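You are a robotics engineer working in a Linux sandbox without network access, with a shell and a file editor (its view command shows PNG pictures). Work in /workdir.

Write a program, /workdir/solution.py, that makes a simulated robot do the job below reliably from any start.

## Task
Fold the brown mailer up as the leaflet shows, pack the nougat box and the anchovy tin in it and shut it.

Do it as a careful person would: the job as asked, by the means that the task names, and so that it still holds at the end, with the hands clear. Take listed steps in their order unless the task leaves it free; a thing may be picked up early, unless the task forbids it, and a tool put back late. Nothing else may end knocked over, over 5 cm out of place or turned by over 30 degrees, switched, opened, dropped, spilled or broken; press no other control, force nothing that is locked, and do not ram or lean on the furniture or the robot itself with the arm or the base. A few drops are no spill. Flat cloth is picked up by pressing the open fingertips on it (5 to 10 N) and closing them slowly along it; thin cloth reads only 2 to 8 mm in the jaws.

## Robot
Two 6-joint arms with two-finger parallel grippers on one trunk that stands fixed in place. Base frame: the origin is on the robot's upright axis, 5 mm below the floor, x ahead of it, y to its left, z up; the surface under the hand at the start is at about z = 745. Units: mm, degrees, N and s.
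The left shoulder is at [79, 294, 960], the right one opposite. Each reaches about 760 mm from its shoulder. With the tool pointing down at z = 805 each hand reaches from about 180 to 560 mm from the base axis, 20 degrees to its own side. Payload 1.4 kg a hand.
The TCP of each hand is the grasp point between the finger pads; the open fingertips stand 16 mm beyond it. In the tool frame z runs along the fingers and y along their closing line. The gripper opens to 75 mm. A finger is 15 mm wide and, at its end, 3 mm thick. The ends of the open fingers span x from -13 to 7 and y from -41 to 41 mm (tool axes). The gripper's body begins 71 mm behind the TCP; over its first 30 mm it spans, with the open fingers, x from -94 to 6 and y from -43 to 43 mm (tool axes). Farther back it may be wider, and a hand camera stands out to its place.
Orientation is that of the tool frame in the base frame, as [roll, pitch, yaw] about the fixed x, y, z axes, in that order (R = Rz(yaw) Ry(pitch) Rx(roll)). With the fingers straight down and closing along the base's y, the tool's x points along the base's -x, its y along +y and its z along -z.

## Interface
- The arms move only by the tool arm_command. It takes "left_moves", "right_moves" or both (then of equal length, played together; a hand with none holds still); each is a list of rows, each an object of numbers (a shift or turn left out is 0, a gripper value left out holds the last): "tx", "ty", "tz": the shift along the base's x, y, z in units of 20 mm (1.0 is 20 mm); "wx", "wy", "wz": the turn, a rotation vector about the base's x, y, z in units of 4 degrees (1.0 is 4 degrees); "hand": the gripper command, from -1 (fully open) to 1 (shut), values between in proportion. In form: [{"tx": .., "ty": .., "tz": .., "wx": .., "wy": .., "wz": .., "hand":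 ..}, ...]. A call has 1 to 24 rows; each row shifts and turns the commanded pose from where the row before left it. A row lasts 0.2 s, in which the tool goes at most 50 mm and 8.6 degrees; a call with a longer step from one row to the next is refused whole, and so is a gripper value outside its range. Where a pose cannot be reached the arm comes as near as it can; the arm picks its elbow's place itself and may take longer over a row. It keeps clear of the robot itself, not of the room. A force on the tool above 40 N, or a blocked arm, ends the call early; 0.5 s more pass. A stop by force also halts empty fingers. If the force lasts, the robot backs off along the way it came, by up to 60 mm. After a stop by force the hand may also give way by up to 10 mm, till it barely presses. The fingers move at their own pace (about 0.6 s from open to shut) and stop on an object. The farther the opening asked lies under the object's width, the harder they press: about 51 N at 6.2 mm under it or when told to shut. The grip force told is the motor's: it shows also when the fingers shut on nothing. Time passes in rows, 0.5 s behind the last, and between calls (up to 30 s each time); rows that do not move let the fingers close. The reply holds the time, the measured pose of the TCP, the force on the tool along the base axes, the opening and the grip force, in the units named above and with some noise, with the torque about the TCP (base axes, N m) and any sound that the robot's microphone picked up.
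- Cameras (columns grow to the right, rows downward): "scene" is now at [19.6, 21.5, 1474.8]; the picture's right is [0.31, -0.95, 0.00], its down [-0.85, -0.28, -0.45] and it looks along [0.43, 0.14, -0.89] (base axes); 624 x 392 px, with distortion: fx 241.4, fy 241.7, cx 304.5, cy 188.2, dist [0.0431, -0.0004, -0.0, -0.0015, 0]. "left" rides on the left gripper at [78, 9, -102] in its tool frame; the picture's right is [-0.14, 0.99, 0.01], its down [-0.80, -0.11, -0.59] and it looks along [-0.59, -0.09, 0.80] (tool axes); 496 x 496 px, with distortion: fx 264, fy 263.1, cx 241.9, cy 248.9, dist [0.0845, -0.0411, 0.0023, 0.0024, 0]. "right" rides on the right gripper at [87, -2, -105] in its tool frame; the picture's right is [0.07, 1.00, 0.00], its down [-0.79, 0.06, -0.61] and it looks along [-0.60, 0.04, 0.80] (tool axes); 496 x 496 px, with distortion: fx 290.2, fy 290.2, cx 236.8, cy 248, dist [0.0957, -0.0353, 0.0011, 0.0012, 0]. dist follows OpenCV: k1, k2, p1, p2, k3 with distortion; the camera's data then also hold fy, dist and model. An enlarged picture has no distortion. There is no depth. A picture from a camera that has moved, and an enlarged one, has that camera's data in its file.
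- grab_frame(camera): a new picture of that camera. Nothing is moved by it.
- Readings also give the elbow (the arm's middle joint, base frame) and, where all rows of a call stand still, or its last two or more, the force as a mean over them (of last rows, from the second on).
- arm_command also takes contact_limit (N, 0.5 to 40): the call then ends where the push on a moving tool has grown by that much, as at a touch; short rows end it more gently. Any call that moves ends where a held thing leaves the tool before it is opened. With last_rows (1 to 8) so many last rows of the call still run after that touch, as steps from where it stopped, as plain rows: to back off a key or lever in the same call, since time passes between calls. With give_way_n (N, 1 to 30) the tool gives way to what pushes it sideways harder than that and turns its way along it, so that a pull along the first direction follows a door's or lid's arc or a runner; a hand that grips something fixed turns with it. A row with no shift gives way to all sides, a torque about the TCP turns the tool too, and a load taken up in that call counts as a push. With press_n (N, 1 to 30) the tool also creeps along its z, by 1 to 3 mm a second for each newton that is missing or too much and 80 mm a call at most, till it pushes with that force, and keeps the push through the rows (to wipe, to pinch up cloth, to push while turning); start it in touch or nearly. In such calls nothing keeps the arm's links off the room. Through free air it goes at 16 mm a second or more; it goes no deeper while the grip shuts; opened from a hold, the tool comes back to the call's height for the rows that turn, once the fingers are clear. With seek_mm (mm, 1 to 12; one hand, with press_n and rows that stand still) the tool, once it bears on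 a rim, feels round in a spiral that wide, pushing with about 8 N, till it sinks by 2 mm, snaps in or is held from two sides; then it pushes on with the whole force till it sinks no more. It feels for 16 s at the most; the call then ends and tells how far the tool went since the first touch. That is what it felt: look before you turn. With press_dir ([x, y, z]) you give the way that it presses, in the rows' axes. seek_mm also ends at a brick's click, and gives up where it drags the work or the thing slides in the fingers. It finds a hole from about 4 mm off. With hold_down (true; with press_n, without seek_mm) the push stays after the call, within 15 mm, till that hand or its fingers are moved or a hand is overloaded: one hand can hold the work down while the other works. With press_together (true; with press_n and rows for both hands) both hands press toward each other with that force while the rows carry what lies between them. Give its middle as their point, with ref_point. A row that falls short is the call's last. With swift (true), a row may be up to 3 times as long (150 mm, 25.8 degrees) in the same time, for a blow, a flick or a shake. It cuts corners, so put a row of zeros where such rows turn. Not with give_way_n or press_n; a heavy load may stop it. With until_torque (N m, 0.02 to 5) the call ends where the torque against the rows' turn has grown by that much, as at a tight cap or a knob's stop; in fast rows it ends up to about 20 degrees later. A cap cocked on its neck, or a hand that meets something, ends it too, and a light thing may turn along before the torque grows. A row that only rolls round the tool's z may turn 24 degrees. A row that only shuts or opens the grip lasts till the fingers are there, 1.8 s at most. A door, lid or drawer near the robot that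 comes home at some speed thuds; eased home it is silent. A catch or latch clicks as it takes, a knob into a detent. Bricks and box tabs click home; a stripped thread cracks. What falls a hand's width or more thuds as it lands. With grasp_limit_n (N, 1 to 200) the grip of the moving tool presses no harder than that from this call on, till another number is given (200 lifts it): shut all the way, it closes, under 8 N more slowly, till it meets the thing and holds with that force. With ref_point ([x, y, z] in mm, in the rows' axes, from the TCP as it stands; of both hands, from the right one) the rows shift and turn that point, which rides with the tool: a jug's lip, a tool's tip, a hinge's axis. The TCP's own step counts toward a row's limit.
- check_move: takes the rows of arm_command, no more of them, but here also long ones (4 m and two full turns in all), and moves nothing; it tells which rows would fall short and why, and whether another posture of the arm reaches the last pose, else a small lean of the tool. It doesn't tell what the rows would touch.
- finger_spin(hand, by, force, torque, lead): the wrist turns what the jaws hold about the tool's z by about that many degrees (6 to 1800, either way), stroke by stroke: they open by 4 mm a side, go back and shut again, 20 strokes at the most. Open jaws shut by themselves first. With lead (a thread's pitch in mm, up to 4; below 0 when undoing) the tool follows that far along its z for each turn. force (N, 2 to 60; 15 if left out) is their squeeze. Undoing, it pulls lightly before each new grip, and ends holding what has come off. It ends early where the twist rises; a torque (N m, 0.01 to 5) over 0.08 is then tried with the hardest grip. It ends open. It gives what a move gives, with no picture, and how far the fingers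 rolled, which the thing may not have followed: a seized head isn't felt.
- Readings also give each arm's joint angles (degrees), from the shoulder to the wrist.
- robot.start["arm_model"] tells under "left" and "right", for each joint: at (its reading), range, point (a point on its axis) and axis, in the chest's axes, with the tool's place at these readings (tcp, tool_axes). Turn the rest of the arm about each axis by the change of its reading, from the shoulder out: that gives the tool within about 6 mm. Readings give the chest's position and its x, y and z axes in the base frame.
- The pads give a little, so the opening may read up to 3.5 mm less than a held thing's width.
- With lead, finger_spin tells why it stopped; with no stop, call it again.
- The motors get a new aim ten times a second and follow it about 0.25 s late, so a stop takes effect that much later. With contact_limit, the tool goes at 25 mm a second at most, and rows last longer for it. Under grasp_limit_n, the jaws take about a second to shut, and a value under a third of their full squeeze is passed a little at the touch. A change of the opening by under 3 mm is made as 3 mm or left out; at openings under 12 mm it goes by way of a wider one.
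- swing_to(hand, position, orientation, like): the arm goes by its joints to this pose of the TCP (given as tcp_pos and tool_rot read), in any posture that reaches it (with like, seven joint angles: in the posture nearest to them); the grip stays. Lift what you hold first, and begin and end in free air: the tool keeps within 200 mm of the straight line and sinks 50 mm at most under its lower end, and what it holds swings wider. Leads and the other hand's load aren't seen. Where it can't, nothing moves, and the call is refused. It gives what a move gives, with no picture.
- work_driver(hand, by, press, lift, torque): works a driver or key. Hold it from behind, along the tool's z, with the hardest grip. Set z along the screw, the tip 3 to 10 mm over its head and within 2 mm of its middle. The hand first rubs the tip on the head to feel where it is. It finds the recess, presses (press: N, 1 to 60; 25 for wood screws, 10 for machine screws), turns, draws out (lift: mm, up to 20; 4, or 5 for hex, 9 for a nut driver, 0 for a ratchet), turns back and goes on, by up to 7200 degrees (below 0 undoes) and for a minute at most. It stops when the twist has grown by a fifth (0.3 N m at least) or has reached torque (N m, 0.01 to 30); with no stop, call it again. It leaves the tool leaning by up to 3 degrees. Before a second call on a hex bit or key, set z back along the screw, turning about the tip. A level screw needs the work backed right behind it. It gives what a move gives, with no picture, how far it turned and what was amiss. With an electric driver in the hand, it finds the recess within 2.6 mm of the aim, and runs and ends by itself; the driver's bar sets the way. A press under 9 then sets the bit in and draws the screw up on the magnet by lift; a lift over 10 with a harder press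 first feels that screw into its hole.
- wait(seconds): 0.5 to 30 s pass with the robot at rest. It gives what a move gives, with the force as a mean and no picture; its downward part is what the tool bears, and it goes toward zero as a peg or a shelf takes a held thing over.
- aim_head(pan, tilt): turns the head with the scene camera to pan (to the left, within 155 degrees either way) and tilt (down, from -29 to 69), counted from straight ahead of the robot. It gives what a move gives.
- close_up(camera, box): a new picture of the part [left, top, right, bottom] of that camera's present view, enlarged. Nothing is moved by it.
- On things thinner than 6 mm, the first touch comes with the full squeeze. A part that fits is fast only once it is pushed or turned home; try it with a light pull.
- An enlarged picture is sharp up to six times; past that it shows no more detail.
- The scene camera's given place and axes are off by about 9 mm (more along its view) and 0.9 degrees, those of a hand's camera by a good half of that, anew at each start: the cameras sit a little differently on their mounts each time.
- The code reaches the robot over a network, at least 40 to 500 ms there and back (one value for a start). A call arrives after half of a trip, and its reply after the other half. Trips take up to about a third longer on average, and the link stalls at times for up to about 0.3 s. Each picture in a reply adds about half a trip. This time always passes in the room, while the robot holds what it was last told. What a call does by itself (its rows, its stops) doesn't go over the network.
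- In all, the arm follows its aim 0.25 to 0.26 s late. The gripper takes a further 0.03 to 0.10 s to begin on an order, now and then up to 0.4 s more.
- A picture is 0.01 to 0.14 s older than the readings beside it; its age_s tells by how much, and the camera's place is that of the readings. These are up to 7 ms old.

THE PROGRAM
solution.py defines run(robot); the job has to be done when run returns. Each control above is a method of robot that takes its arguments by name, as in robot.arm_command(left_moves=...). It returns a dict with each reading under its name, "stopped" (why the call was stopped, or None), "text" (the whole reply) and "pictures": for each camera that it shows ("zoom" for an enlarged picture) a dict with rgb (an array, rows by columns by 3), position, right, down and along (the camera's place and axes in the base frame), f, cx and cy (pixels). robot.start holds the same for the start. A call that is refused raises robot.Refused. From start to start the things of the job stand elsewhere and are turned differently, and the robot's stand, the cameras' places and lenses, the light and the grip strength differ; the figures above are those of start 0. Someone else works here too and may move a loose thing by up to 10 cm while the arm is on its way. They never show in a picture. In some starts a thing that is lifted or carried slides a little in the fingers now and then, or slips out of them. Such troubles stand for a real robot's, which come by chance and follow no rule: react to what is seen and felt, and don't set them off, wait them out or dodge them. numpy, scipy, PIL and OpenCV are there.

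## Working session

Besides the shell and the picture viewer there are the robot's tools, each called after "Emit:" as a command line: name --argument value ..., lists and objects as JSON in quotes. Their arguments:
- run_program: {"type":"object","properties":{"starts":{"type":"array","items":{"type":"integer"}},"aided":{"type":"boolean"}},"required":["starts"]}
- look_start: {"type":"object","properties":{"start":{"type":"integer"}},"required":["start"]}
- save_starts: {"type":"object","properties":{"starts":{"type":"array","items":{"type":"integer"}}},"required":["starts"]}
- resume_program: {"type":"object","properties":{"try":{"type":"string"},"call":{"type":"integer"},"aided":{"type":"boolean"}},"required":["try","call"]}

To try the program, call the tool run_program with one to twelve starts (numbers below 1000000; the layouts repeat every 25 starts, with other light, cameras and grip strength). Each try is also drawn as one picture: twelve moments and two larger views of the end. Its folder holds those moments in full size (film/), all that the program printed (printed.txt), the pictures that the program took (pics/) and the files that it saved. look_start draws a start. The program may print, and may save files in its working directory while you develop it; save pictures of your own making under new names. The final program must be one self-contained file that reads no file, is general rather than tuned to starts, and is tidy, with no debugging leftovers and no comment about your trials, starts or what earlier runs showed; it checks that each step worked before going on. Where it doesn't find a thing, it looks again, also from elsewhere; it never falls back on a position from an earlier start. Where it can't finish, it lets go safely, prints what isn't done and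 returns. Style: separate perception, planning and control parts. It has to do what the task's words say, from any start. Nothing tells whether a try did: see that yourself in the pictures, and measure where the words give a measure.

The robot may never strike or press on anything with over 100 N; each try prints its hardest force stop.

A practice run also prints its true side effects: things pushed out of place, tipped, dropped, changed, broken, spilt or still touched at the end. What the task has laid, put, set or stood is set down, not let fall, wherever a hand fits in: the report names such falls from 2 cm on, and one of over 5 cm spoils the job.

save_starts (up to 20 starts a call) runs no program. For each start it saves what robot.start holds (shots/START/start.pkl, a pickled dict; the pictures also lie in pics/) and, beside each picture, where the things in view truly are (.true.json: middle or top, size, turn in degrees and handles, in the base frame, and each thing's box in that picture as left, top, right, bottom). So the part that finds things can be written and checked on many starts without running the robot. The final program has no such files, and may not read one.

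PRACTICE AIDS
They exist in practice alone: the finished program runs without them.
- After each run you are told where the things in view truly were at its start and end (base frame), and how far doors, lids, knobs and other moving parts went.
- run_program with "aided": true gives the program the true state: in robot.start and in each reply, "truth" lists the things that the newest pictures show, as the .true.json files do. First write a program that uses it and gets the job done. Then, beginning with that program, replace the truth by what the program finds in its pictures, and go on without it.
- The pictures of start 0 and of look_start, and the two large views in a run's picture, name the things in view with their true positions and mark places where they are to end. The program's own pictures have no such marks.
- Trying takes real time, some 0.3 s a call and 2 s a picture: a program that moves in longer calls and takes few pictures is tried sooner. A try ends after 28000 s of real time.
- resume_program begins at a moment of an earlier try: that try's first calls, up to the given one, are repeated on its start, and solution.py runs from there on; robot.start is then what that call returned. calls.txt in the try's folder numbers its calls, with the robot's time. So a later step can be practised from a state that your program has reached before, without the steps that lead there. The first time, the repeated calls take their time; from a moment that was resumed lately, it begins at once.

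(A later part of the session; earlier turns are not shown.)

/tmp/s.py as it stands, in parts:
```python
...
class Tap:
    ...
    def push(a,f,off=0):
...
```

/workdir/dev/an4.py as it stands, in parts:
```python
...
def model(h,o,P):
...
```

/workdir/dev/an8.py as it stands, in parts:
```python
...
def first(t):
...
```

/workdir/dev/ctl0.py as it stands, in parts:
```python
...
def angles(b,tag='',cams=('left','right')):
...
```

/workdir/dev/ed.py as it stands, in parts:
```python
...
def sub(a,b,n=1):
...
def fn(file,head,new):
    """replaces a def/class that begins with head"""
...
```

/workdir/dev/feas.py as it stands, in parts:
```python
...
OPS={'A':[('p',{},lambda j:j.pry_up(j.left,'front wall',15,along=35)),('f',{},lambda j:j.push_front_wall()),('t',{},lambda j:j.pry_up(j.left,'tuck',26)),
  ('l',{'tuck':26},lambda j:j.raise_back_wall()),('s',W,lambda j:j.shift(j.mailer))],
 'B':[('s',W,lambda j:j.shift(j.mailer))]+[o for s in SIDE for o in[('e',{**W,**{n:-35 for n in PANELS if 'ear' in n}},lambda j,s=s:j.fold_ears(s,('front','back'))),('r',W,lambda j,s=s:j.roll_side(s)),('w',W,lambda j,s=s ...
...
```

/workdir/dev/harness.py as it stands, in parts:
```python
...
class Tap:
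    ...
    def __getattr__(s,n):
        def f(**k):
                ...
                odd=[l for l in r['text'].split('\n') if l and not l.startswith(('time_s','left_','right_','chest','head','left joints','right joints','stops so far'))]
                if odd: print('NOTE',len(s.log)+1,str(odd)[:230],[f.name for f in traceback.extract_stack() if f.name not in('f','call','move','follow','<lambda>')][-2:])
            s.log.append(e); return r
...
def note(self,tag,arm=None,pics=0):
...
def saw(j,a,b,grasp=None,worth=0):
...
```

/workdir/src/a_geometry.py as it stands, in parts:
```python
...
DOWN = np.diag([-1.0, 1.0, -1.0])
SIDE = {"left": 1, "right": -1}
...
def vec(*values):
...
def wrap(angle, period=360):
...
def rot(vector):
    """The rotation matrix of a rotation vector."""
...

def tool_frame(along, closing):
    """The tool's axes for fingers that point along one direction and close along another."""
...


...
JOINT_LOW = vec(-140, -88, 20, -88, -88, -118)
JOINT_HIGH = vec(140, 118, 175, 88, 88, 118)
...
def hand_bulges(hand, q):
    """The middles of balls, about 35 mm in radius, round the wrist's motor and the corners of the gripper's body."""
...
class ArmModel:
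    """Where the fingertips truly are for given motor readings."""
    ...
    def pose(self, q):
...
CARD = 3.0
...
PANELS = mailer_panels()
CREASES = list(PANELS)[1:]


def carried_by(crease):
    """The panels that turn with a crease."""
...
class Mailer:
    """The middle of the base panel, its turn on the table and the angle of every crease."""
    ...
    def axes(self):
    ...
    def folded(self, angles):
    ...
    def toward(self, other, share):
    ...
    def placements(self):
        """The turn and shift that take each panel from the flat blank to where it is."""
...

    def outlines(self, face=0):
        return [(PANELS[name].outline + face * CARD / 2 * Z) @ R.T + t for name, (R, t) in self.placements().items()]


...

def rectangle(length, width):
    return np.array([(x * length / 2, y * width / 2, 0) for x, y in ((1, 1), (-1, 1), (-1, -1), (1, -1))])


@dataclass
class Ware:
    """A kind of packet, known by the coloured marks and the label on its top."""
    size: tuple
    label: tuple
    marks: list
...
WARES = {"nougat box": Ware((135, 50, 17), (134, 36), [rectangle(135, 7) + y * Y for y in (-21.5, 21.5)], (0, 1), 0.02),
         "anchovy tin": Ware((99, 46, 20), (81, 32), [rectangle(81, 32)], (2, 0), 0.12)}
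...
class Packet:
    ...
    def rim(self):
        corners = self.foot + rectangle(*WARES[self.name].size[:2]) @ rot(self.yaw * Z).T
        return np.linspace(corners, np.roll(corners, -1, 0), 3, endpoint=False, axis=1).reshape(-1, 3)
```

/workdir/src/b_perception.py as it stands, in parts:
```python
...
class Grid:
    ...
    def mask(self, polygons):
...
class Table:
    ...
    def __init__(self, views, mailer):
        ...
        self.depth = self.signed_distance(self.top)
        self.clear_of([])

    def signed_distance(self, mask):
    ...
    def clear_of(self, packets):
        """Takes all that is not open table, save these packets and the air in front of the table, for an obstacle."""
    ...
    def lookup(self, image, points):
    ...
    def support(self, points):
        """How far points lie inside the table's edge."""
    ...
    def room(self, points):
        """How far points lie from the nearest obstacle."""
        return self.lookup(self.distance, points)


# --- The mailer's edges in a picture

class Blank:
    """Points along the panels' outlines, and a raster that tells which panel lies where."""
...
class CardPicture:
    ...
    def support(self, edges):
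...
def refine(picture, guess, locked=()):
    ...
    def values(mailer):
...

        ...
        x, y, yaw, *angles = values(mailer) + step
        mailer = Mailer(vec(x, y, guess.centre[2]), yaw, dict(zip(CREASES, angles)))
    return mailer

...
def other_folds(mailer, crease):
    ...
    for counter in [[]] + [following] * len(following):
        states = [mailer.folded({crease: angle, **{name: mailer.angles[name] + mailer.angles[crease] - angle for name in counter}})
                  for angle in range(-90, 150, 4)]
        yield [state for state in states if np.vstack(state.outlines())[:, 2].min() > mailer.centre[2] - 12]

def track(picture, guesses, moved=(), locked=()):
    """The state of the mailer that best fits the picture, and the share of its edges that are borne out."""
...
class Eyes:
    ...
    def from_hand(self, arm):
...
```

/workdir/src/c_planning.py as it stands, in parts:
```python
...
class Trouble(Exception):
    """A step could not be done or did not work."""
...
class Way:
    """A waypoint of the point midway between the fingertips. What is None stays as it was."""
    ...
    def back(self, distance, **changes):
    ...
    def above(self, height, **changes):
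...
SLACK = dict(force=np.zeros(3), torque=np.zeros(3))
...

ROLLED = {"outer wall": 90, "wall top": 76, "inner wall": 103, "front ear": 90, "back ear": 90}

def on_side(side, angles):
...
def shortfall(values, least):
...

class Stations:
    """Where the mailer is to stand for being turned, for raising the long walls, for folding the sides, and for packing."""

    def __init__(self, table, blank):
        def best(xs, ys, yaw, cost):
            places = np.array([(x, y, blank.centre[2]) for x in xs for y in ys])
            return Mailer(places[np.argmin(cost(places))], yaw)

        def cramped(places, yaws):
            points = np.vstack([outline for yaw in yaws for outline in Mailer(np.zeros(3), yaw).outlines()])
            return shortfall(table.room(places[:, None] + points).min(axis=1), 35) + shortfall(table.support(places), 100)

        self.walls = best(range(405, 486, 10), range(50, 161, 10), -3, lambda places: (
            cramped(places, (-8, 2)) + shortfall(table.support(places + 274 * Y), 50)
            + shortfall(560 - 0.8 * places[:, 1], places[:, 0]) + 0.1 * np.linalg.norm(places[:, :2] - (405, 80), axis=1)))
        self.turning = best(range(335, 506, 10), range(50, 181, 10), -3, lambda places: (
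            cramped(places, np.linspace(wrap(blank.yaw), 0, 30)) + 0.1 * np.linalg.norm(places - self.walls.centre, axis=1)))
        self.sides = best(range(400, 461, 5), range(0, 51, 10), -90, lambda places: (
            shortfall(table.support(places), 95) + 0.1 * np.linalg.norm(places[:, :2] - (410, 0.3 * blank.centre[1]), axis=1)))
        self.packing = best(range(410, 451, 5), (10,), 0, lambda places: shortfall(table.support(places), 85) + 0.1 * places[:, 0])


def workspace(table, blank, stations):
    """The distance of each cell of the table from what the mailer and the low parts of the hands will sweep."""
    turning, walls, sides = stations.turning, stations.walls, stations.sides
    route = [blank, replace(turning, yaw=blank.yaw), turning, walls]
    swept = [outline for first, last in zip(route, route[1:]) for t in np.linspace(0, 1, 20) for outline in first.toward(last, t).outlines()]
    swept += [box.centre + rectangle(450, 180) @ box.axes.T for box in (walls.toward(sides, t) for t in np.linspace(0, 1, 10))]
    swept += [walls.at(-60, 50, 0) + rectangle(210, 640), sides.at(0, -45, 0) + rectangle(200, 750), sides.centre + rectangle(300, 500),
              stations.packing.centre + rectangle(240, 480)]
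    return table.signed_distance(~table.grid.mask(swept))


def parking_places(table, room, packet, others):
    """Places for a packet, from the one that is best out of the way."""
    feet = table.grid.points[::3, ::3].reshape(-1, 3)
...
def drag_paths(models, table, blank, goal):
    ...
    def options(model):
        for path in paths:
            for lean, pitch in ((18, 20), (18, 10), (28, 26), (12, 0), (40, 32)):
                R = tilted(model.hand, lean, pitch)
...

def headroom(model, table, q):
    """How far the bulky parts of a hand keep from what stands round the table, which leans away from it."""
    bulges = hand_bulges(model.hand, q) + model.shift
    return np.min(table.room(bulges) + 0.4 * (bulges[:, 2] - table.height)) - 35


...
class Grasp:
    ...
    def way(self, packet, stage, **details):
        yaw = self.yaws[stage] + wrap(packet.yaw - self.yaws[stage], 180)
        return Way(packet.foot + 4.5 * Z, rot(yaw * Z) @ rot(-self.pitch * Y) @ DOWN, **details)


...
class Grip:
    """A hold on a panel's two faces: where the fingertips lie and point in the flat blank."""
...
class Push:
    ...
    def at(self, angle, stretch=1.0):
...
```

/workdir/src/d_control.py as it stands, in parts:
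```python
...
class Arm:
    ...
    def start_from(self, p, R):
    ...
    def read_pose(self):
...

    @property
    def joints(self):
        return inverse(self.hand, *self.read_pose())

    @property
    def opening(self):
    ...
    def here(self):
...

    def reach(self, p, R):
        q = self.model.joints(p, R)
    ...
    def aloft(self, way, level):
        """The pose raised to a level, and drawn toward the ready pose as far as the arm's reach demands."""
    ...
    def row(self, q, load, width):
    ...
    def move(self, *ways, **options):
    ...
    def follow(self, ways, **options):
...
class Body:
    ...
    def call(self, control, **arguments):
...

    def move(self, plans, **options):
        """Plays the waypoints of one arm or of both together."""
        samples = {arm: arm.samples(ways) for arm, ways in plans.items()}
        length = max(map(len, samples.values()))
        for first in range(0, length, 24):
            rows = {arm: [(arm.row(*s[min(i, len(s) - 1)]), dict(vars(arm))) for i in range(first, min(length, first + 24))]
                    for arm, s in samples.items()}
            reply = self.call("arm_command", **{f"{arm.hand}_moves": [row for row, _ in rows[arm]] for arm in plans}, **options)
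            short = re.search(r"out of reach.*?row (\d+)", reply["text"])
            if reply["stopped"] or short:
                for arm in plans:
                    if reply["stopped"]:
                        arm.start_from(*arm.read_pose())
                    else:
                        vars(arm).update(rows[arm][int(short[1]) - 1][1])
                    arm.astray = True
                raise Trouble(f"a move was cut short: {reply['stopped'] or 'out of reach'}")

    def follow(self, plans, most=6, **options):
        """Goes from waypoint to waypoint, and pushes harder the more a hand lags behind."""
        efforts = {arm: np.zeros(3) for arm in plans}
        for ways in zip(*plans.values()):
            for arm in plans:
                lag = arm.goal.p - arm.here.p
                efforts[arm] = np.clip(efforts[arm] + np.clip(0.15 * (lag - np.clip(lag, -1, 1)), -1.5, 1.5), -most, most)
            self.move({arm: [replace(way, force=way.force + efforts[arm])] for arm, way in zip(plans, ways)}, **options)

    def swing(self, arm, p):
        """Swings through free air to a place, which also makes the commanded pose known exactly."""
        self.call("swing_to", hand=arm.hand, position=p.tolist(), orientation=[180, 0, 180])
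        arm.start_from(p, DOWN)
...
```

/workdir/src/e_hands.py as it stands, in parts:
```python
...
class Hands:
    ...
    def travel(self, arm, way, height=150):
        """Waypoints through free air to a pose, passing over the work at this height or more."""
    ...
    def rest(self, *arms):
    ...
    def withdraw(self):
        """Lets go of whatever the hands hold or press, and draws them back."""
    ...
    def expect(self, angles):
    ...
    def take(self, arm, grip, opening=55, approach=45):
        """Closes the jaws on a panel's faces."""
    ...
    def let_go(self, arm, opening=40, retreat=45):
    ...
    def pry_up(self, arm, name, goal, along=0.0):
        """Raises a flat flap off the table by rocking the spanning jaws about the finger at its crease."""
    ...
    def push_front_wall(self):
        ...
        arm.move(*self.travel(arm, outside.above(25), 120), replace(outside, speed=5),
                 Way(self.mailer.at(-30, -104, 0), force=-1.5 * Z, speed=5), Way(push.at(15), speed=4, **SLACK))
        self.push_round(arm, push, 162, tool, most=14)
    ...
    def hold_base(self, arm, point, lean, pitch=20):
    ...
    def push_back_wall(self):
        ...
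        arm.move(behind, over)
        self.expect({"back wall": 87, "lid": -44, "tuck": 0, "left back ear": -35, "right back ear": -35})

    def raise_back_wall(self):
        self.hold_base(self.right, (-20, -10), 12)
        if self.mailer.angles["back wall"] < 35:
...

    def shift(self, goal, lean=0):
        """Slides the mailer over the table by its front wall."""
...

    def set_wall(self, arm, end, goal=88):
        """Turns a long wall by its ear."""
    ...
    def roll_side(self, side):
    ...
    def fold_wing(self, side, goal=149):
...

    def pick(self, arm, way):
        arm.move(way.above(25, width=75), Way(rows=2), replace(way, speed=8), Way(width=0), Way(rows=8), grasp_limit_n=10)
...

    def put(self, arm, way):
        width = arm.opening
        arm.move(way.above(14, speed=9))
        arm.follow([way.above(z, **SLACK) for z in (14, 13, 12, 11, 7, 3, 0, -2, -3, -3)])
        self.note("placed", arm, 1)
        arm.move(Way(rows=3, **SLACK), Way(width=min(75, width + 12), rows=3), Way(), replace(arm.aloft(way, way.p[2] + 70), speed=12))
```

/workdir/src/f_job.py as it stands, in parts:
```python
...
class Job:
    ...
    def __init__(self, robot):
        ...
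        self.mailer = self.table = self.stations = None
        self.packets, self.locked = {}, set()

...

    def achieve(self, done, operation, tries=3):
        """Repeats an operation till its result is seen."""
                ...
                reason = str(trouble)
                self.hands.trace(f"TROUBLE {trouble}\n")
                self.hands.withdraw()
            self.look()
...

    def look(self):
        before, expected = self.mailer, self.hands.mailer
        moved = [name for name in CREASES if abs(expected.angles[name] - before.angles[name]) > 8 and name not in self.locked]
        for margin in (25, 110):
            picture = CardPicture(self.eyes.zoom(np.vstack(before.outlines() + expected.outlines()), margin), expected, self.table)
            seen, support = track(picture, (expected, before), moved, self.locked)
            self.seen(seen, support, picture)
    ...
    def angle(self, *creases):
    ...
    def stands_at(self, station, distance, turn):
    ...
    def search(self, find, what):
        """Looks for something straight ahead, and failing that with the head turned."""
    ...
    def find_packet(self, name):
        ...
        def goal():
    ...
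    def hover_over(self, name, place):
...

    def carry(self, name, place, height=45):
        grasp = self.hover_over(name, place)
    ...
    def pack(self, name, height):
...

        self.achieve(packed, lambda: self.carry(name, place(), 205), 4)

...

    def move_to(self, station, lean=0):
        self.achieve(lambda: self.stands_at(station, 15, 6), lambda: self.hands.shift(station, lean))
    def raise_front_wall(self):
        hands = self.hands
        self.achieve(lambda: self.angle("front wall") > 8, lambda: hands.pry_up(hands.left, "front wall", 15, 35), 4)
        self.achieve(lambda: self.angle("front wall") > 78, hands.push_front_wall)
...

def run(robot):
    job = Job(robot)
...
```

```bash
cd /workdir && mkdir -p bak/v2 && cp src/*.py bak/v2/ && cat > /tmp/e1.py <<'E'
exec(open('/workdir/dev/ed.py').read())
# A, B
s=open('/workdir/src/d_control.py').read()
a=s.index('    def move(self, plans, **options):'); b=s.index('    def follow(self, plans, most=6')
s=s[:a]+'''    def move(self, plans, **options):
        """Plays the waypoints of one arm or of both together."""
        samples = {arm: arm.samples(ways) for arm, ways in plans.items()}
        while any(samples.values()):
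            count = min(24, max(map(len, samples.values())))
            rows = {arm: [(arm.row(*(todo[i] if i < len(todo) else arm.sample)), dict(vars(arm))) for i in range(count)]
                    for arm, todo in samples.items()}
            reply = self.call("arm_command", **{f"{arm.hand}_moves": [row for row, _ in rows[arm]] for arm in rows}, **options)
            cut = re.search(r"(?:stopped in|out of reach.*?) row (\\d+)", reply["text"])
            count = int(cut[1]) if cut else count
            for arm in rows:
                vars(arm).update(rows[arm][count - 1][1])
                del samples[arm][:count]
            if cut or reply["stopped"]:
                self.recover(reply["stopped"])
                samples = {arm: [arm.sample] * 3 + samples.get(arm, []) for arm in self.arms.values()}

    def recover(self, stop):
        """A stop leaves both arms limp where they are. The move may go on only if it was card giving way in the jaws."""
        harmless = "left the tool" in str(stop)
        for arm in self.arms.values():
            arm.astray = True
            if harmless:
                arm.command = arm.read_pose()
            elif stop:
                arm.start_from(*arm.read_pose())
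        if not harmless:
            raise Trouble(f"a move was cut short: {stop or 'out of reach'}")

'''+s[b:]
open('/workdir/src/d_control.py','w').write(s)
sub('''    def reach(self, p, R):''','''    @property
    def sample(self):
        return self.aim, self.load, self.width

    def reach(self, p, R):''')
# C
sub('''self.achieve(lambda: self.angle("front wall") > 8, lambda: hands.pry_up(hands.left, "front wall", 15, 35), 4)''',
    '''self.locked -= set(carried_by("front wall"))
        self.achieve(lambda: self.angle("front wall") > 14, lambda: hands.pry_up(hands.left, "front wall", 26, 35), 4)''')
sub('''Way(self.mailer.at(-30, -104, 0), force=-1.5 * Z, speed=5), Way(push.at(15), speed=4, **SLACK))''',
    '''Way(self.mailer.at(-30, -98, 0), force=-1.5 * Z, speed=5), Way(rows=2), Way(push.at(18), speed=4, **SLACK))''')
# D
sub('self.hold_base(self.right, (-20, -10), 12)','self.hold_base(self.right, (-20, -10), 18)')
# E
fn('e','def set_wall','')
# F
sub('''CREASES = list(PANELS)[1:]
''','''CREASES = list(PANELS)[1:]
LEAST_ANGLE = {name: -90 if name == "lid" or "ear" in name else -30 if name == "tuck" else 0 for name in CREASES}
''')
sub('dict(zip(CREASES, angles)))\n    return mailer','{name: max(angle, LEAST_ANGLE[name]) for name, angle in zip(CREASES, angles)})\n    return mailer')
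sub('for angle in range(-90, 150, 4)]','for angle in range(LEAST_ANGLE[crease], 150, 4)]')
sub('{name: mailer.angles[name] + mailer.angles[crease] - angle for name in counter}})','{name: max(total - angle, LEAST_ANGLE[name]) for name in counter}})')
sub('''        states = [mailer.folded({crease: angle''','''        total = sum(mailer.angles[name] for name in [crease] + counter)
        states = [mailer.folded({crease: angle''')
# G
sub('''        self.clear_of([])
''','''        spots = grid.points[self.open]
        self.backward = min(map(heading, range(-45, 46)), key=lambda direction: np.ptp(spots @ direction))
        self.back = max(spots @ self.backward)
        self.clear_of([])
''')
sub('''        return self.lookup(self.distance, points)
''','''        return self.lookup(self.distance, points)

    def headroom(self, points):
        """The same for points in the air. The leaflet leans away, but a sill juts out over the table's back edge."""
        return np.minimum(self.room(points) + 0.45 * (points[..., 2] - self.height), self.back - points @ self.backward - 30)
''')
fn('c','def headroom','''
def headroom(model, table, q):
    """How far the bulky parts of a hand keep from what stands round the table."""
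    return table.headroom(hand_bulges(model.hand, q) + model.shift).min() - 35
''')
# I
sub('((18, 20), (18, 10), (28, 26), (12, 0), (40, 32))','((18, 20), (18, 10), (28, 26), (12, 0))')
E
python3 /tmp/e1.py && cat > /tmp/f1.py <<'E'
import sys; sys.argv=['x']; __name__='x'
exec(open('/workdir/dev/feas.py').read())
m=ArmModel('left'); g=Grip("front wall", (-25, -85), 80, 1)
Ys=list(range(0,241,20)); print(Ys)
for x in range(330,501,15):
    o=[]
    for y in Ys:
        w=99
        for yaw in range(0,-95,-5):
            way=g.way(Mailer(vec(x,y,742),yaw).folded(W)); q=m.joints(way.p,way.R)
            w=min(w,-1 if q is None else np.minimum(q-JOINT_LOW,JOINT_HIGH-q).min())
        o.append('%3d'%w)
    print(x,' '.join(o))
E
python3 /tmp/f1.py
```

```text
[0, 20, 40, 60, 80, 100, 120, 140, 160, 180, 200, 220, 240]
330  41  44  47  48  44  41  38  35  33  31  29  28  26
345  40  43  46  48  47  44  41  38  36  34  32  31  30
360  38  42  44  47  49  47  44  42  39  37  36  34  33
375  37  40  43  46  48  50  47  45  43  41  39  38  37
390  35  38  41  44  47  49  51  48  46  44  43  41  37
405  33  36  40  43  45  48  50  52  50  48  45  41  37
420  30  34  38  41  43  46  48  50  51  47  44  40  37
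435  27  32  35  39  41  44  46  48  50  47  43  40  36
450  22  29  33  36  39  42  44  46  48  46  42  39  36
465  10  25  30  34  37  40  42  44  46  45  42  39  35
480  -1  14  26  31  34  37  40  42  44  44  41  38  35
495  -1  -1  15  26  31  34  37  39  42  44  41  38  35
```

```bash
cd /workdir && cat > /tmp/e2.py <<'E'
exec(open('/workdir/dev/ed.py').read())
fn('c','class Stations','''
class Stations:
    """Where the mailer is to stand for each part of the work."""

    SIDES_REACH = ((221, 132, 63), (226, 158, 167), (430, 55, 131), (304, 135, 363))  # the right hand's outermost places there

    def __init__(self, table, blank):
        def best(xs, ys, yaw, cost):
            places = np.array([(x, y, blank.centre[2]) for x in xs for y in ys])
            return Mailer(places[np.argmin(cost(places))], yaw)

        def cramped(places, yaws, angles={}):
            points = np.vstack([outline for yaw in yaws for outline in Mailer(np.zeros(3), yaw).folded(angles).outlines()])
            return shortfall(table.room(places[:, None] + points).min(axis=1), 35) + shortfall(table.support(places), 100)

        def detour(places, *stops):
            return 0.1 * np.linalg.norm(places[:, :2] - np.mean(stops, axis=0)[:2], axis=1)

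        self.walls = best(range(405, 486, 10), range(50, 161, 10), -3, lambda places: (
            cramped(places, (-8, 2)) + shortfall(table.support(places + 274 * Y), 50)
            + shortfall(560 - 0.8 * places[:, 1], places[:, 0]) + detour(places, (405, 80))))
        self.turning = best(range(335, 506, 10), range(50, 181, 10), -3, lambda places: (
            cramped(places, np.linspace(wrap(blank.yaw), 0, 30)) + detour(places, self.walls.centre)))
        self.sides = best(range(395, 461, 5), range(0, 56, 5), -90, lambda places: (
            shortfall(table.support(places), 95) + detour(places, (410, 0.3 * blank.centre[1]))
            + 0.5 * shortfall(table.headroom(places[:, None] + self.SIDES_REACH @ rot(90 * Z)).min(axis=1), 60)))
        self.pivot = best(range(340, 471, 10), range(20, 201, 10), -45, lambda places: (
            cramped(places, range(-90, 1, 6), WALLS_UP) + detour(places, self.walls.centre, self.sides.centre)))
        self.packing = best(range(410, 451, 5), (10,), 0, lambda places: shortfall(table.support(places), 85) + 0.1 * places[:, 0])

    def route(self, mailer, goal):
        """The stages from one station to another. With its sides still spread, the mailer turns where there is room."""
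        spread = mailer.angles["right outer wall"] < 45 and abs(wrap(goal.yaw - mailer.yaw)) > 25
        return [replace(self.pivot, yaw=yaw) for yaw in (mailer.yaw, goal.yaw) if spread] + [goal]
''')
sub('''ROLLED = {''','''WALLS_UP = {"front wall": 90, "back wall": 87, "lid": -44}
HALF_ROLLED = {"outer wall": 52, "wall top": 50, "inner wall": 60}
ROLLED = {''')
fn('c','def workspace','''
def workspace(table, blank, stations):
    """The distance of each cell of the table from what the mailer and the low parts of the hands will sweep."""
    def stages(*route):
        return [first.toward(last, t) for first, last in zip(route, route[1:]) for t in np.linspace(0, 1, 20)]

    turning, walls, sides = stations.turning, stations.walls, stations.sides
    swept = [outline for stage in stages(blank, replace(turning, yaw=blank.yaw), turning, walls) for outline in stage.outlines()]
    swept += [stage.centre + rectangle(450, 150) @ stage.axes.T for stage in stages(walls, *stations.route(walls, sides))]
    swept += [walls.at(-60, 50, 0) + rectangle(210, 640), sides.at(0, -45, 0) + rectangle(200, 750), sides.centre + rectangle(300, 500),
              stations.packing.centre + rectangle(240, 480)]
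    return table.signed_distance(~table.grid.mask(swept))
''')
sub('''        return Way(packet.foot + 4.5 * Z, rot(yaw * Z) @ rot(-self.pitch * Y) @ DOWN, **details)
''','''        return self.holding(packet.foot, yaw, **details)

    def holding(self, foot, yaw, **details):
        return Way(foot + 4.5 * Z, rot(yaw * Z) @ rot(-self.pitch * Y) @ DOWN, **details)

    def route(self, start, end, obstacles):
        """The straight way from one place to another, no higher than the points of the obstacles demand."""
        feet, yaws = np.linspace(start.foot, end.foot, 25), np.linspace(*wrap(vec(*self.yaws)), 25)
        for foot, yaw in zip(feet, yaws):
            beneath = np.all(abs((obstacles - foot) @ rot(yaw * Z))[:, :2] < (95, 58), axis=1)
            foot[2] = max([foot[2] + 8, *obstacles[beneath, 2]]) + 22
        feet[:, 2] = ndimage.maximum_filter1d(feet[:, 2], 5)
        return [self.holding(foot, yaw, speed=18) for foot, yaw in zip(feet, yaws)]
''')
sub('''    def outlines(self, face=0):
        return [(PANELS[name].outline + face * CARD / 2 * Z) @ R.T + t for name, (R, t) in self.placements().items()]
''','''    def outlines(self):
        return [PANELS[name].outline @ R.T + t for name, (R, t) in self.placements().items()]
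''')
sub('''        corners = self.foot + rectangle(*WARES[self.name].size[:2]) @ rot(self.yaw * Z).T
        return np.linspace(corners, np.roll(corners, -1, 0), 3, endpoint=False, axis=1).reshape(-1, 3)
''','''        return points_along(self.foot + rectangle(*WARES[self.name].size[:2]) @ rot(self.yaw * Z).T)
''')
sub('''def rectangle(length, width):
    return np.array([(x * length / 2, y * width / 2, 0) for x, y in ((1, 1), (-1, 1), (-1, -1), (1, -1))])


''','')
sub('''def tool_frame(''','''def rectangle(length, width):
    return np.array([(x * length / 2, y * width / 2, 0) for x, y in ((1, 1), (-1, 1), (-1, -1), (1, -1))])


def points_along(corners):
    return np.linspace(corners, np.roll(corners, -1, 0), 3, endpoint=False, axis=1).reshape(-1, 3)


def tool_frame(''')
fn('e','def shift','''
    def shift(self, stages, lean=0):
        """Slides the mailer over the table by its front wall."""
        arm = self.left
        self.expect({"front wall": self.mailer.angles["front wall"] + lean})
        grip = Grip("front wall", (-25, -85), 80, 1)
        arm.move(*self.travel(arm, grip.way(self.mailer, width=50).back(60), 210))
        self.take(arm, grip)
        for stage in stages:
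            self.carry(arm, grip, replace(stage, angles=self.mailer.angles))
        self.let_go(arm)
''')
fn('e','def put','''
    def put(self, arm, way):
        width = arm.opening
        if width < 36:
            raise Trouble("the packet has slipped out of the jaws")
        arm.move(way.above(14, speed=9))
        arm.follow([way.above(z, **SLACK) for z in (14, 13, 12, 11, 7, 3, 0, -2, -3, -3)])
        self.note("placed", arm, 1)
        arm.move(Way(rows=3, **SLACK), Way(width=min(75, width + 12), rows=3), Way(), replace(arm.aloft(way, way.p[2] + 70), speed=12))
''')
fn('f','def carry','''
    def carry(self, name, place):
        grasp = self.hover_over(name, place)
        arm, packet = self.body.arms[grasp.hand], self.packets[name]
        obstacles = np.vstack([*map(points_along, self.mailer.outlines()),
                               *(other.rim + WARES[other.name].size[2] * Z for other in self.packets.values() if other is not packet)])
        lift, *onward = (arm.aloft(way, 0) for way in grasp.route(packet, place, obstacles))
        self.hands.pick(arm, grasp.way(packet, 0), lift)
        try:
            arm.move(*onward, Way(rows=2))
        except Trouble:
            arm.move(replace(lift, p=vec(*lift.p[:2], arm.here.p[2])))
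            self.hands.put(arm, grasp.way(packet, 0))
            raise
        self.hands.note("carried", arm, 1)
        self.hands.put(arm, grasp.way(place, 1))
        seen = find_packet(self.eyes.from_hand(arm), name, place.foot, (260, 260), 1.5)
        self.saw(place, seen)
        if seen is None:
            raise Trouble(f"the {name} is not where it was put")
        self.packets[name] = seen
''')
fn('e','def pick','''
    def pick(self, arm, way, lift):
        arm.move(way.above(25, width=75), Way(rows=2), replace(way, speed=8), Way(width=0), Way(rows=8), grasp_limit_n=10)
        self.note("picked", arm, 1)
        if 36 < arm.opening < 55:
            arm.move(replace(lift, speed=8), Way(rows=2))
        if not 36 < arm.opening < 55:
            raise Trouble("the jaws do not hold the packet")
''')
sub('self.carry(name, place(), 205)','self.carry(name, place())')
sub('self.packets, self.locked = {}, set()','self.packets = {}\n        self.locked = set(CREASES)  # the creases that cannot have changed')
fn('f','def achieve','''
    def achieve(self, done, operation, tries=3, at=None, mishap=None):
        """Repeats an operation, at a station if it needs one, till its result is seen."""
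        reason = "it did not take"
        for _ in range(tries):
            if done():
                return
            if at:
                self.move_to(at)
            try:
                operation()
                self.hands.rest()
            except Trouble as trouble:
                reason = str(trouble)
                self.hands.trace(f"TROUBLE {trouble}\\n")
                self.hands.withdraw()
            self.look(mishap)
        if not done():
            raise Trouble(reason)
''')
sub('''    def look(self):
        before, expected = self.mailer, self.hands.mailer
''','''    def look(self, mishap=None):
        """Finds the mailer's state, starting from what is expected, from what was before and from a likely mishap."""
        before, expected = self.mailer, self.hands.mailer
        guesses = [expected, before] + ([before.folded(mishap)] if mishap else [])
''')
sub('track(picture, (expected, before), moved','track(picture, guesses, moved')
s=open('/workdir/src/f_job.py').read()
a=s.index('    def move_to('); b=s.index('def run(')
s=s[:a]+'''    def move_to(self, station):
        lean = 4 * (self.angle("right outer wall") < 45)
        self.achieve(lambda: self.stands_at(station, 16, 6), lambda: self.hands.shift(self.stations.route(self.mailer, station), lean))

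    def raise_front_wall(self):
        hands = self.hands
        self.locked -= set(carried_by("front wall"))
        self.achieve(lambda: self.angle("front wall") > 14, lambda: hands.pry_up(hands.left, "front wall", 26, 35), 4)
        self.achieve(lambda: self.angle("front wall") > 80, hands.push_front_wall)

    def raise_back_wall(self):
        def operation():
            if not self.stands_at(self.stations.walls, 25, 9):
                hands.shift([self.stations.walls], 4)
            elif self.angle("back wall", "lid", "tuck") < 15 and self.angle("back wall") < 35:
                hands.pry_up(hands.left, "tuck", 26)
            else:
                hands.raise_back_wall()

        hands = self.hands
        self.locked -= {name for name in carried_by("back wall") if "wing" not in name}
        self.achieve(lambda: self.angle("back wall") > 78, operation, 7)

    def fold_ears(self):
        def open_ears(side):
            return [end for end in ("front", "back") if self.angle(f"{side} {end} ear") < 72]

        for side in SIDE:
            self.achieve(lambda: not open_ears(side), lambda: self.hands.fold_ears(side, open_ears(side)), at=self.stations.sides)

    def roll_in(self, side):
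        self.locked -= set(carried_by(f"{side} outer wall"))
        self.achieve(lambda: self.angle(f"{side} outer wall") > 80 and self.angle(f"{side} wall top", f"{side} inner wall") > 150,
                     lambda: self.hands.roll_side(side), at=self.stations.sides, mishap=on_side(side, HALF_ROLLED))

    def seat_tabs(self):
        for side in SIDE:
            clicks = []
            self.achieve(lambda: sum(clicks) > 0, lambda: clicks.append(self.hands.seat_tabs(side)), at=self.stations.sides)
            self.hands.expect(on_side(side, ROLLED))
            self.locked |= set(on_side(side, ROLLED))

    def fold_wings(self):
        for side in SIDE:
            self.locked.remove(f"{side} lid wing")
            self.achieve(lambda: self.angle(f"{side} lid wing") > 83, lambda: self.hands.fold_wing(side), at=self.stations.sides)

    def fold_tuck(self):
        self.achieve(lambda: self.angle("tuck") > 55, self.hands.fold_tuck, at=self.stations.packing)

    def shut(self):
        self.achieve(lambda: self.angle("back wall", "lid") > 175, self.hands.shut, 1)


'''+s[b:]
open('/workdir/src/f_job.py','w').write(s)
sub('''self.expect({"back wall": 87, "lid": -44, "tuck": 0,''','''self.expect({"back wall": 87, "lid": -44, "tuck": 0,''')
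sub("str(odd)[:230]","re.sub(r'\\(the readings.*?\\)|; the commanded pose.*?one|, approached as far as the arm can','',str(odd))[:130]")
sub('self.hands.trace(f"TROUBLE {trouble}\\n")','self.hands.trace(f"TROUBLE {str(trouble)[:90]}\\n")')
E
python3 /tmp/e2.py && grep -n "outlines(" src/*.py dev/lib.py | grep -v "outlines()" ; sed -i 's/j.shift(j.mailer)/j.shift([j.mailer])/g' dev/feas.py && python3 dev/t4.py
```

```text
src/a_geometry.py:273:    def outlines(self):
[array([ 56.4, -30.8, 110.6,  56.4, -46.2, -12. ]), array([-56.4, -30.8, 110.6,  56.4,  46.2,  12. ])]
26 [[415, 80], [415, 80], [415, 35], [420, 60], [410, 10]] | 12 #0 [485. 560.] room 35 pack 12 left 15 | 13 #0 [ 560. -310.] room 35 pack 13 right 15 1.3
27 [[435, 90], [415, 180], [435, 55], [430, 90], [430, 10]] | 13 #0 [470. 530.] room 40 pack 13 left 15 | 13 #0 [ 575. -295.] room 36 pack 13 right 15 1.3
28 [[405, 80], [405, 80], [410, 0], [410, 40], [410, 10]] | 13 #0 [620. 350.] room 35 pack 12 left 22 | 13 pack 13 right 15 1.2
29 [[405, 80], [375, 180], [395, 50], [370, 100], [410, 10]] | 13 #0 [560. 530.] room 44 pack 12 left 22 | 13 #0 [ 380. -415.] room 36 pack 12 right 15 1.3
30 [[455, 80], [455, 80], [435, 0], [450, 40], [425, 10]] | 12 #686 [650. 350.] room 27 pack 11 left 29 | 13 #0 [ 380. -445.] room 47 pack 13 right 15 6.7
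31 [[405, 160], [355, 180], [395, 40], [360, 200], [410, 10]] | 13 #0 [515. 575.] room 41 pack 6 left 29 | 13 #0 [ 500. -310.] room 27 pack 12 right 15 1.3
32 [[405, 80], [405, 80], [410, 0], [410, 40], [410, 10]] | 12 #8 [650. 335.] room 37 pack 11 left 29 | 12 pack 12 right 15 1.2
35 [[405, 140], [405, 140], [400, 45], [370, 190], [410, 10]] | 13 #0 [500. 575.] room 35 pack 12 left 15 | 13 #0 [ 515. -325.] room 37 pack 12 right 15 1.2
37 [[405, 80], [405, 80], [395, 30], [400, 50], [410, 10]] | 13 #0 [530. 440.] room 37 pack 12 left 15 | 13 #0 [ 305. -430.] room 40 pack 13 right 15 1.2
38 [[405, 80], [425, 80], [395, 55], [400, 70], [410, 10]] | 12 #0 [ 275. -430.] room 42 pack 12 right 15 | 13 #0 [545. 410.] room 37 pack 13 left 15 1.3
40 [[405, 80], [405, 80], [410, 0], [410, 40], [410, 10]] | 13 #0 [575. 380.] room 43 pack 13 left 15 | 13 #0 [ 410. -460.] room 40 pack 13 right 15 1.2
43 [[465, 80], [465, 80], [455, 40], [460, 60], [450, 10]] | 13 #0 [530. 515.] room 35 pack 13 left 15 | 13 #0 [ 470. -400.] room 42 pack 13 right 15 1.3
```

```bash
cd /workdir && dev/b.sh 'UPTO=99' && cat > dev/o.sh <<'E'
#!/bin/bash
# dev/o.sh run : short digest
for d in /workdir/runs/$1_*; do echo "## ${d##*start} $(grep -c LOOK $d/out.txt) looks; $(grep '^==' $d/out.txt | awk '{printf "%s:%s ", $2, $(NF-1)}')"; grep -E '^(EXC|DONE|TROUBLE|NOTE)' $d/out.txt | cut -c1-170 | head -${2:-8}; done
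E
cat > dev/s.sh <<'E'
#!/bin/bash
# dev/s.sh run start firststep laststep [regex]
sed -n "/^== $3 /,/^== $(($4+1)) /p" /workdir/runs/$1_start$2/out.txt | grep -E "${5:-.}" | cut -c1-${W:-170} | head -${N:-60}
E
chmod +x dev/*.sh
```

```text
(no output)
```

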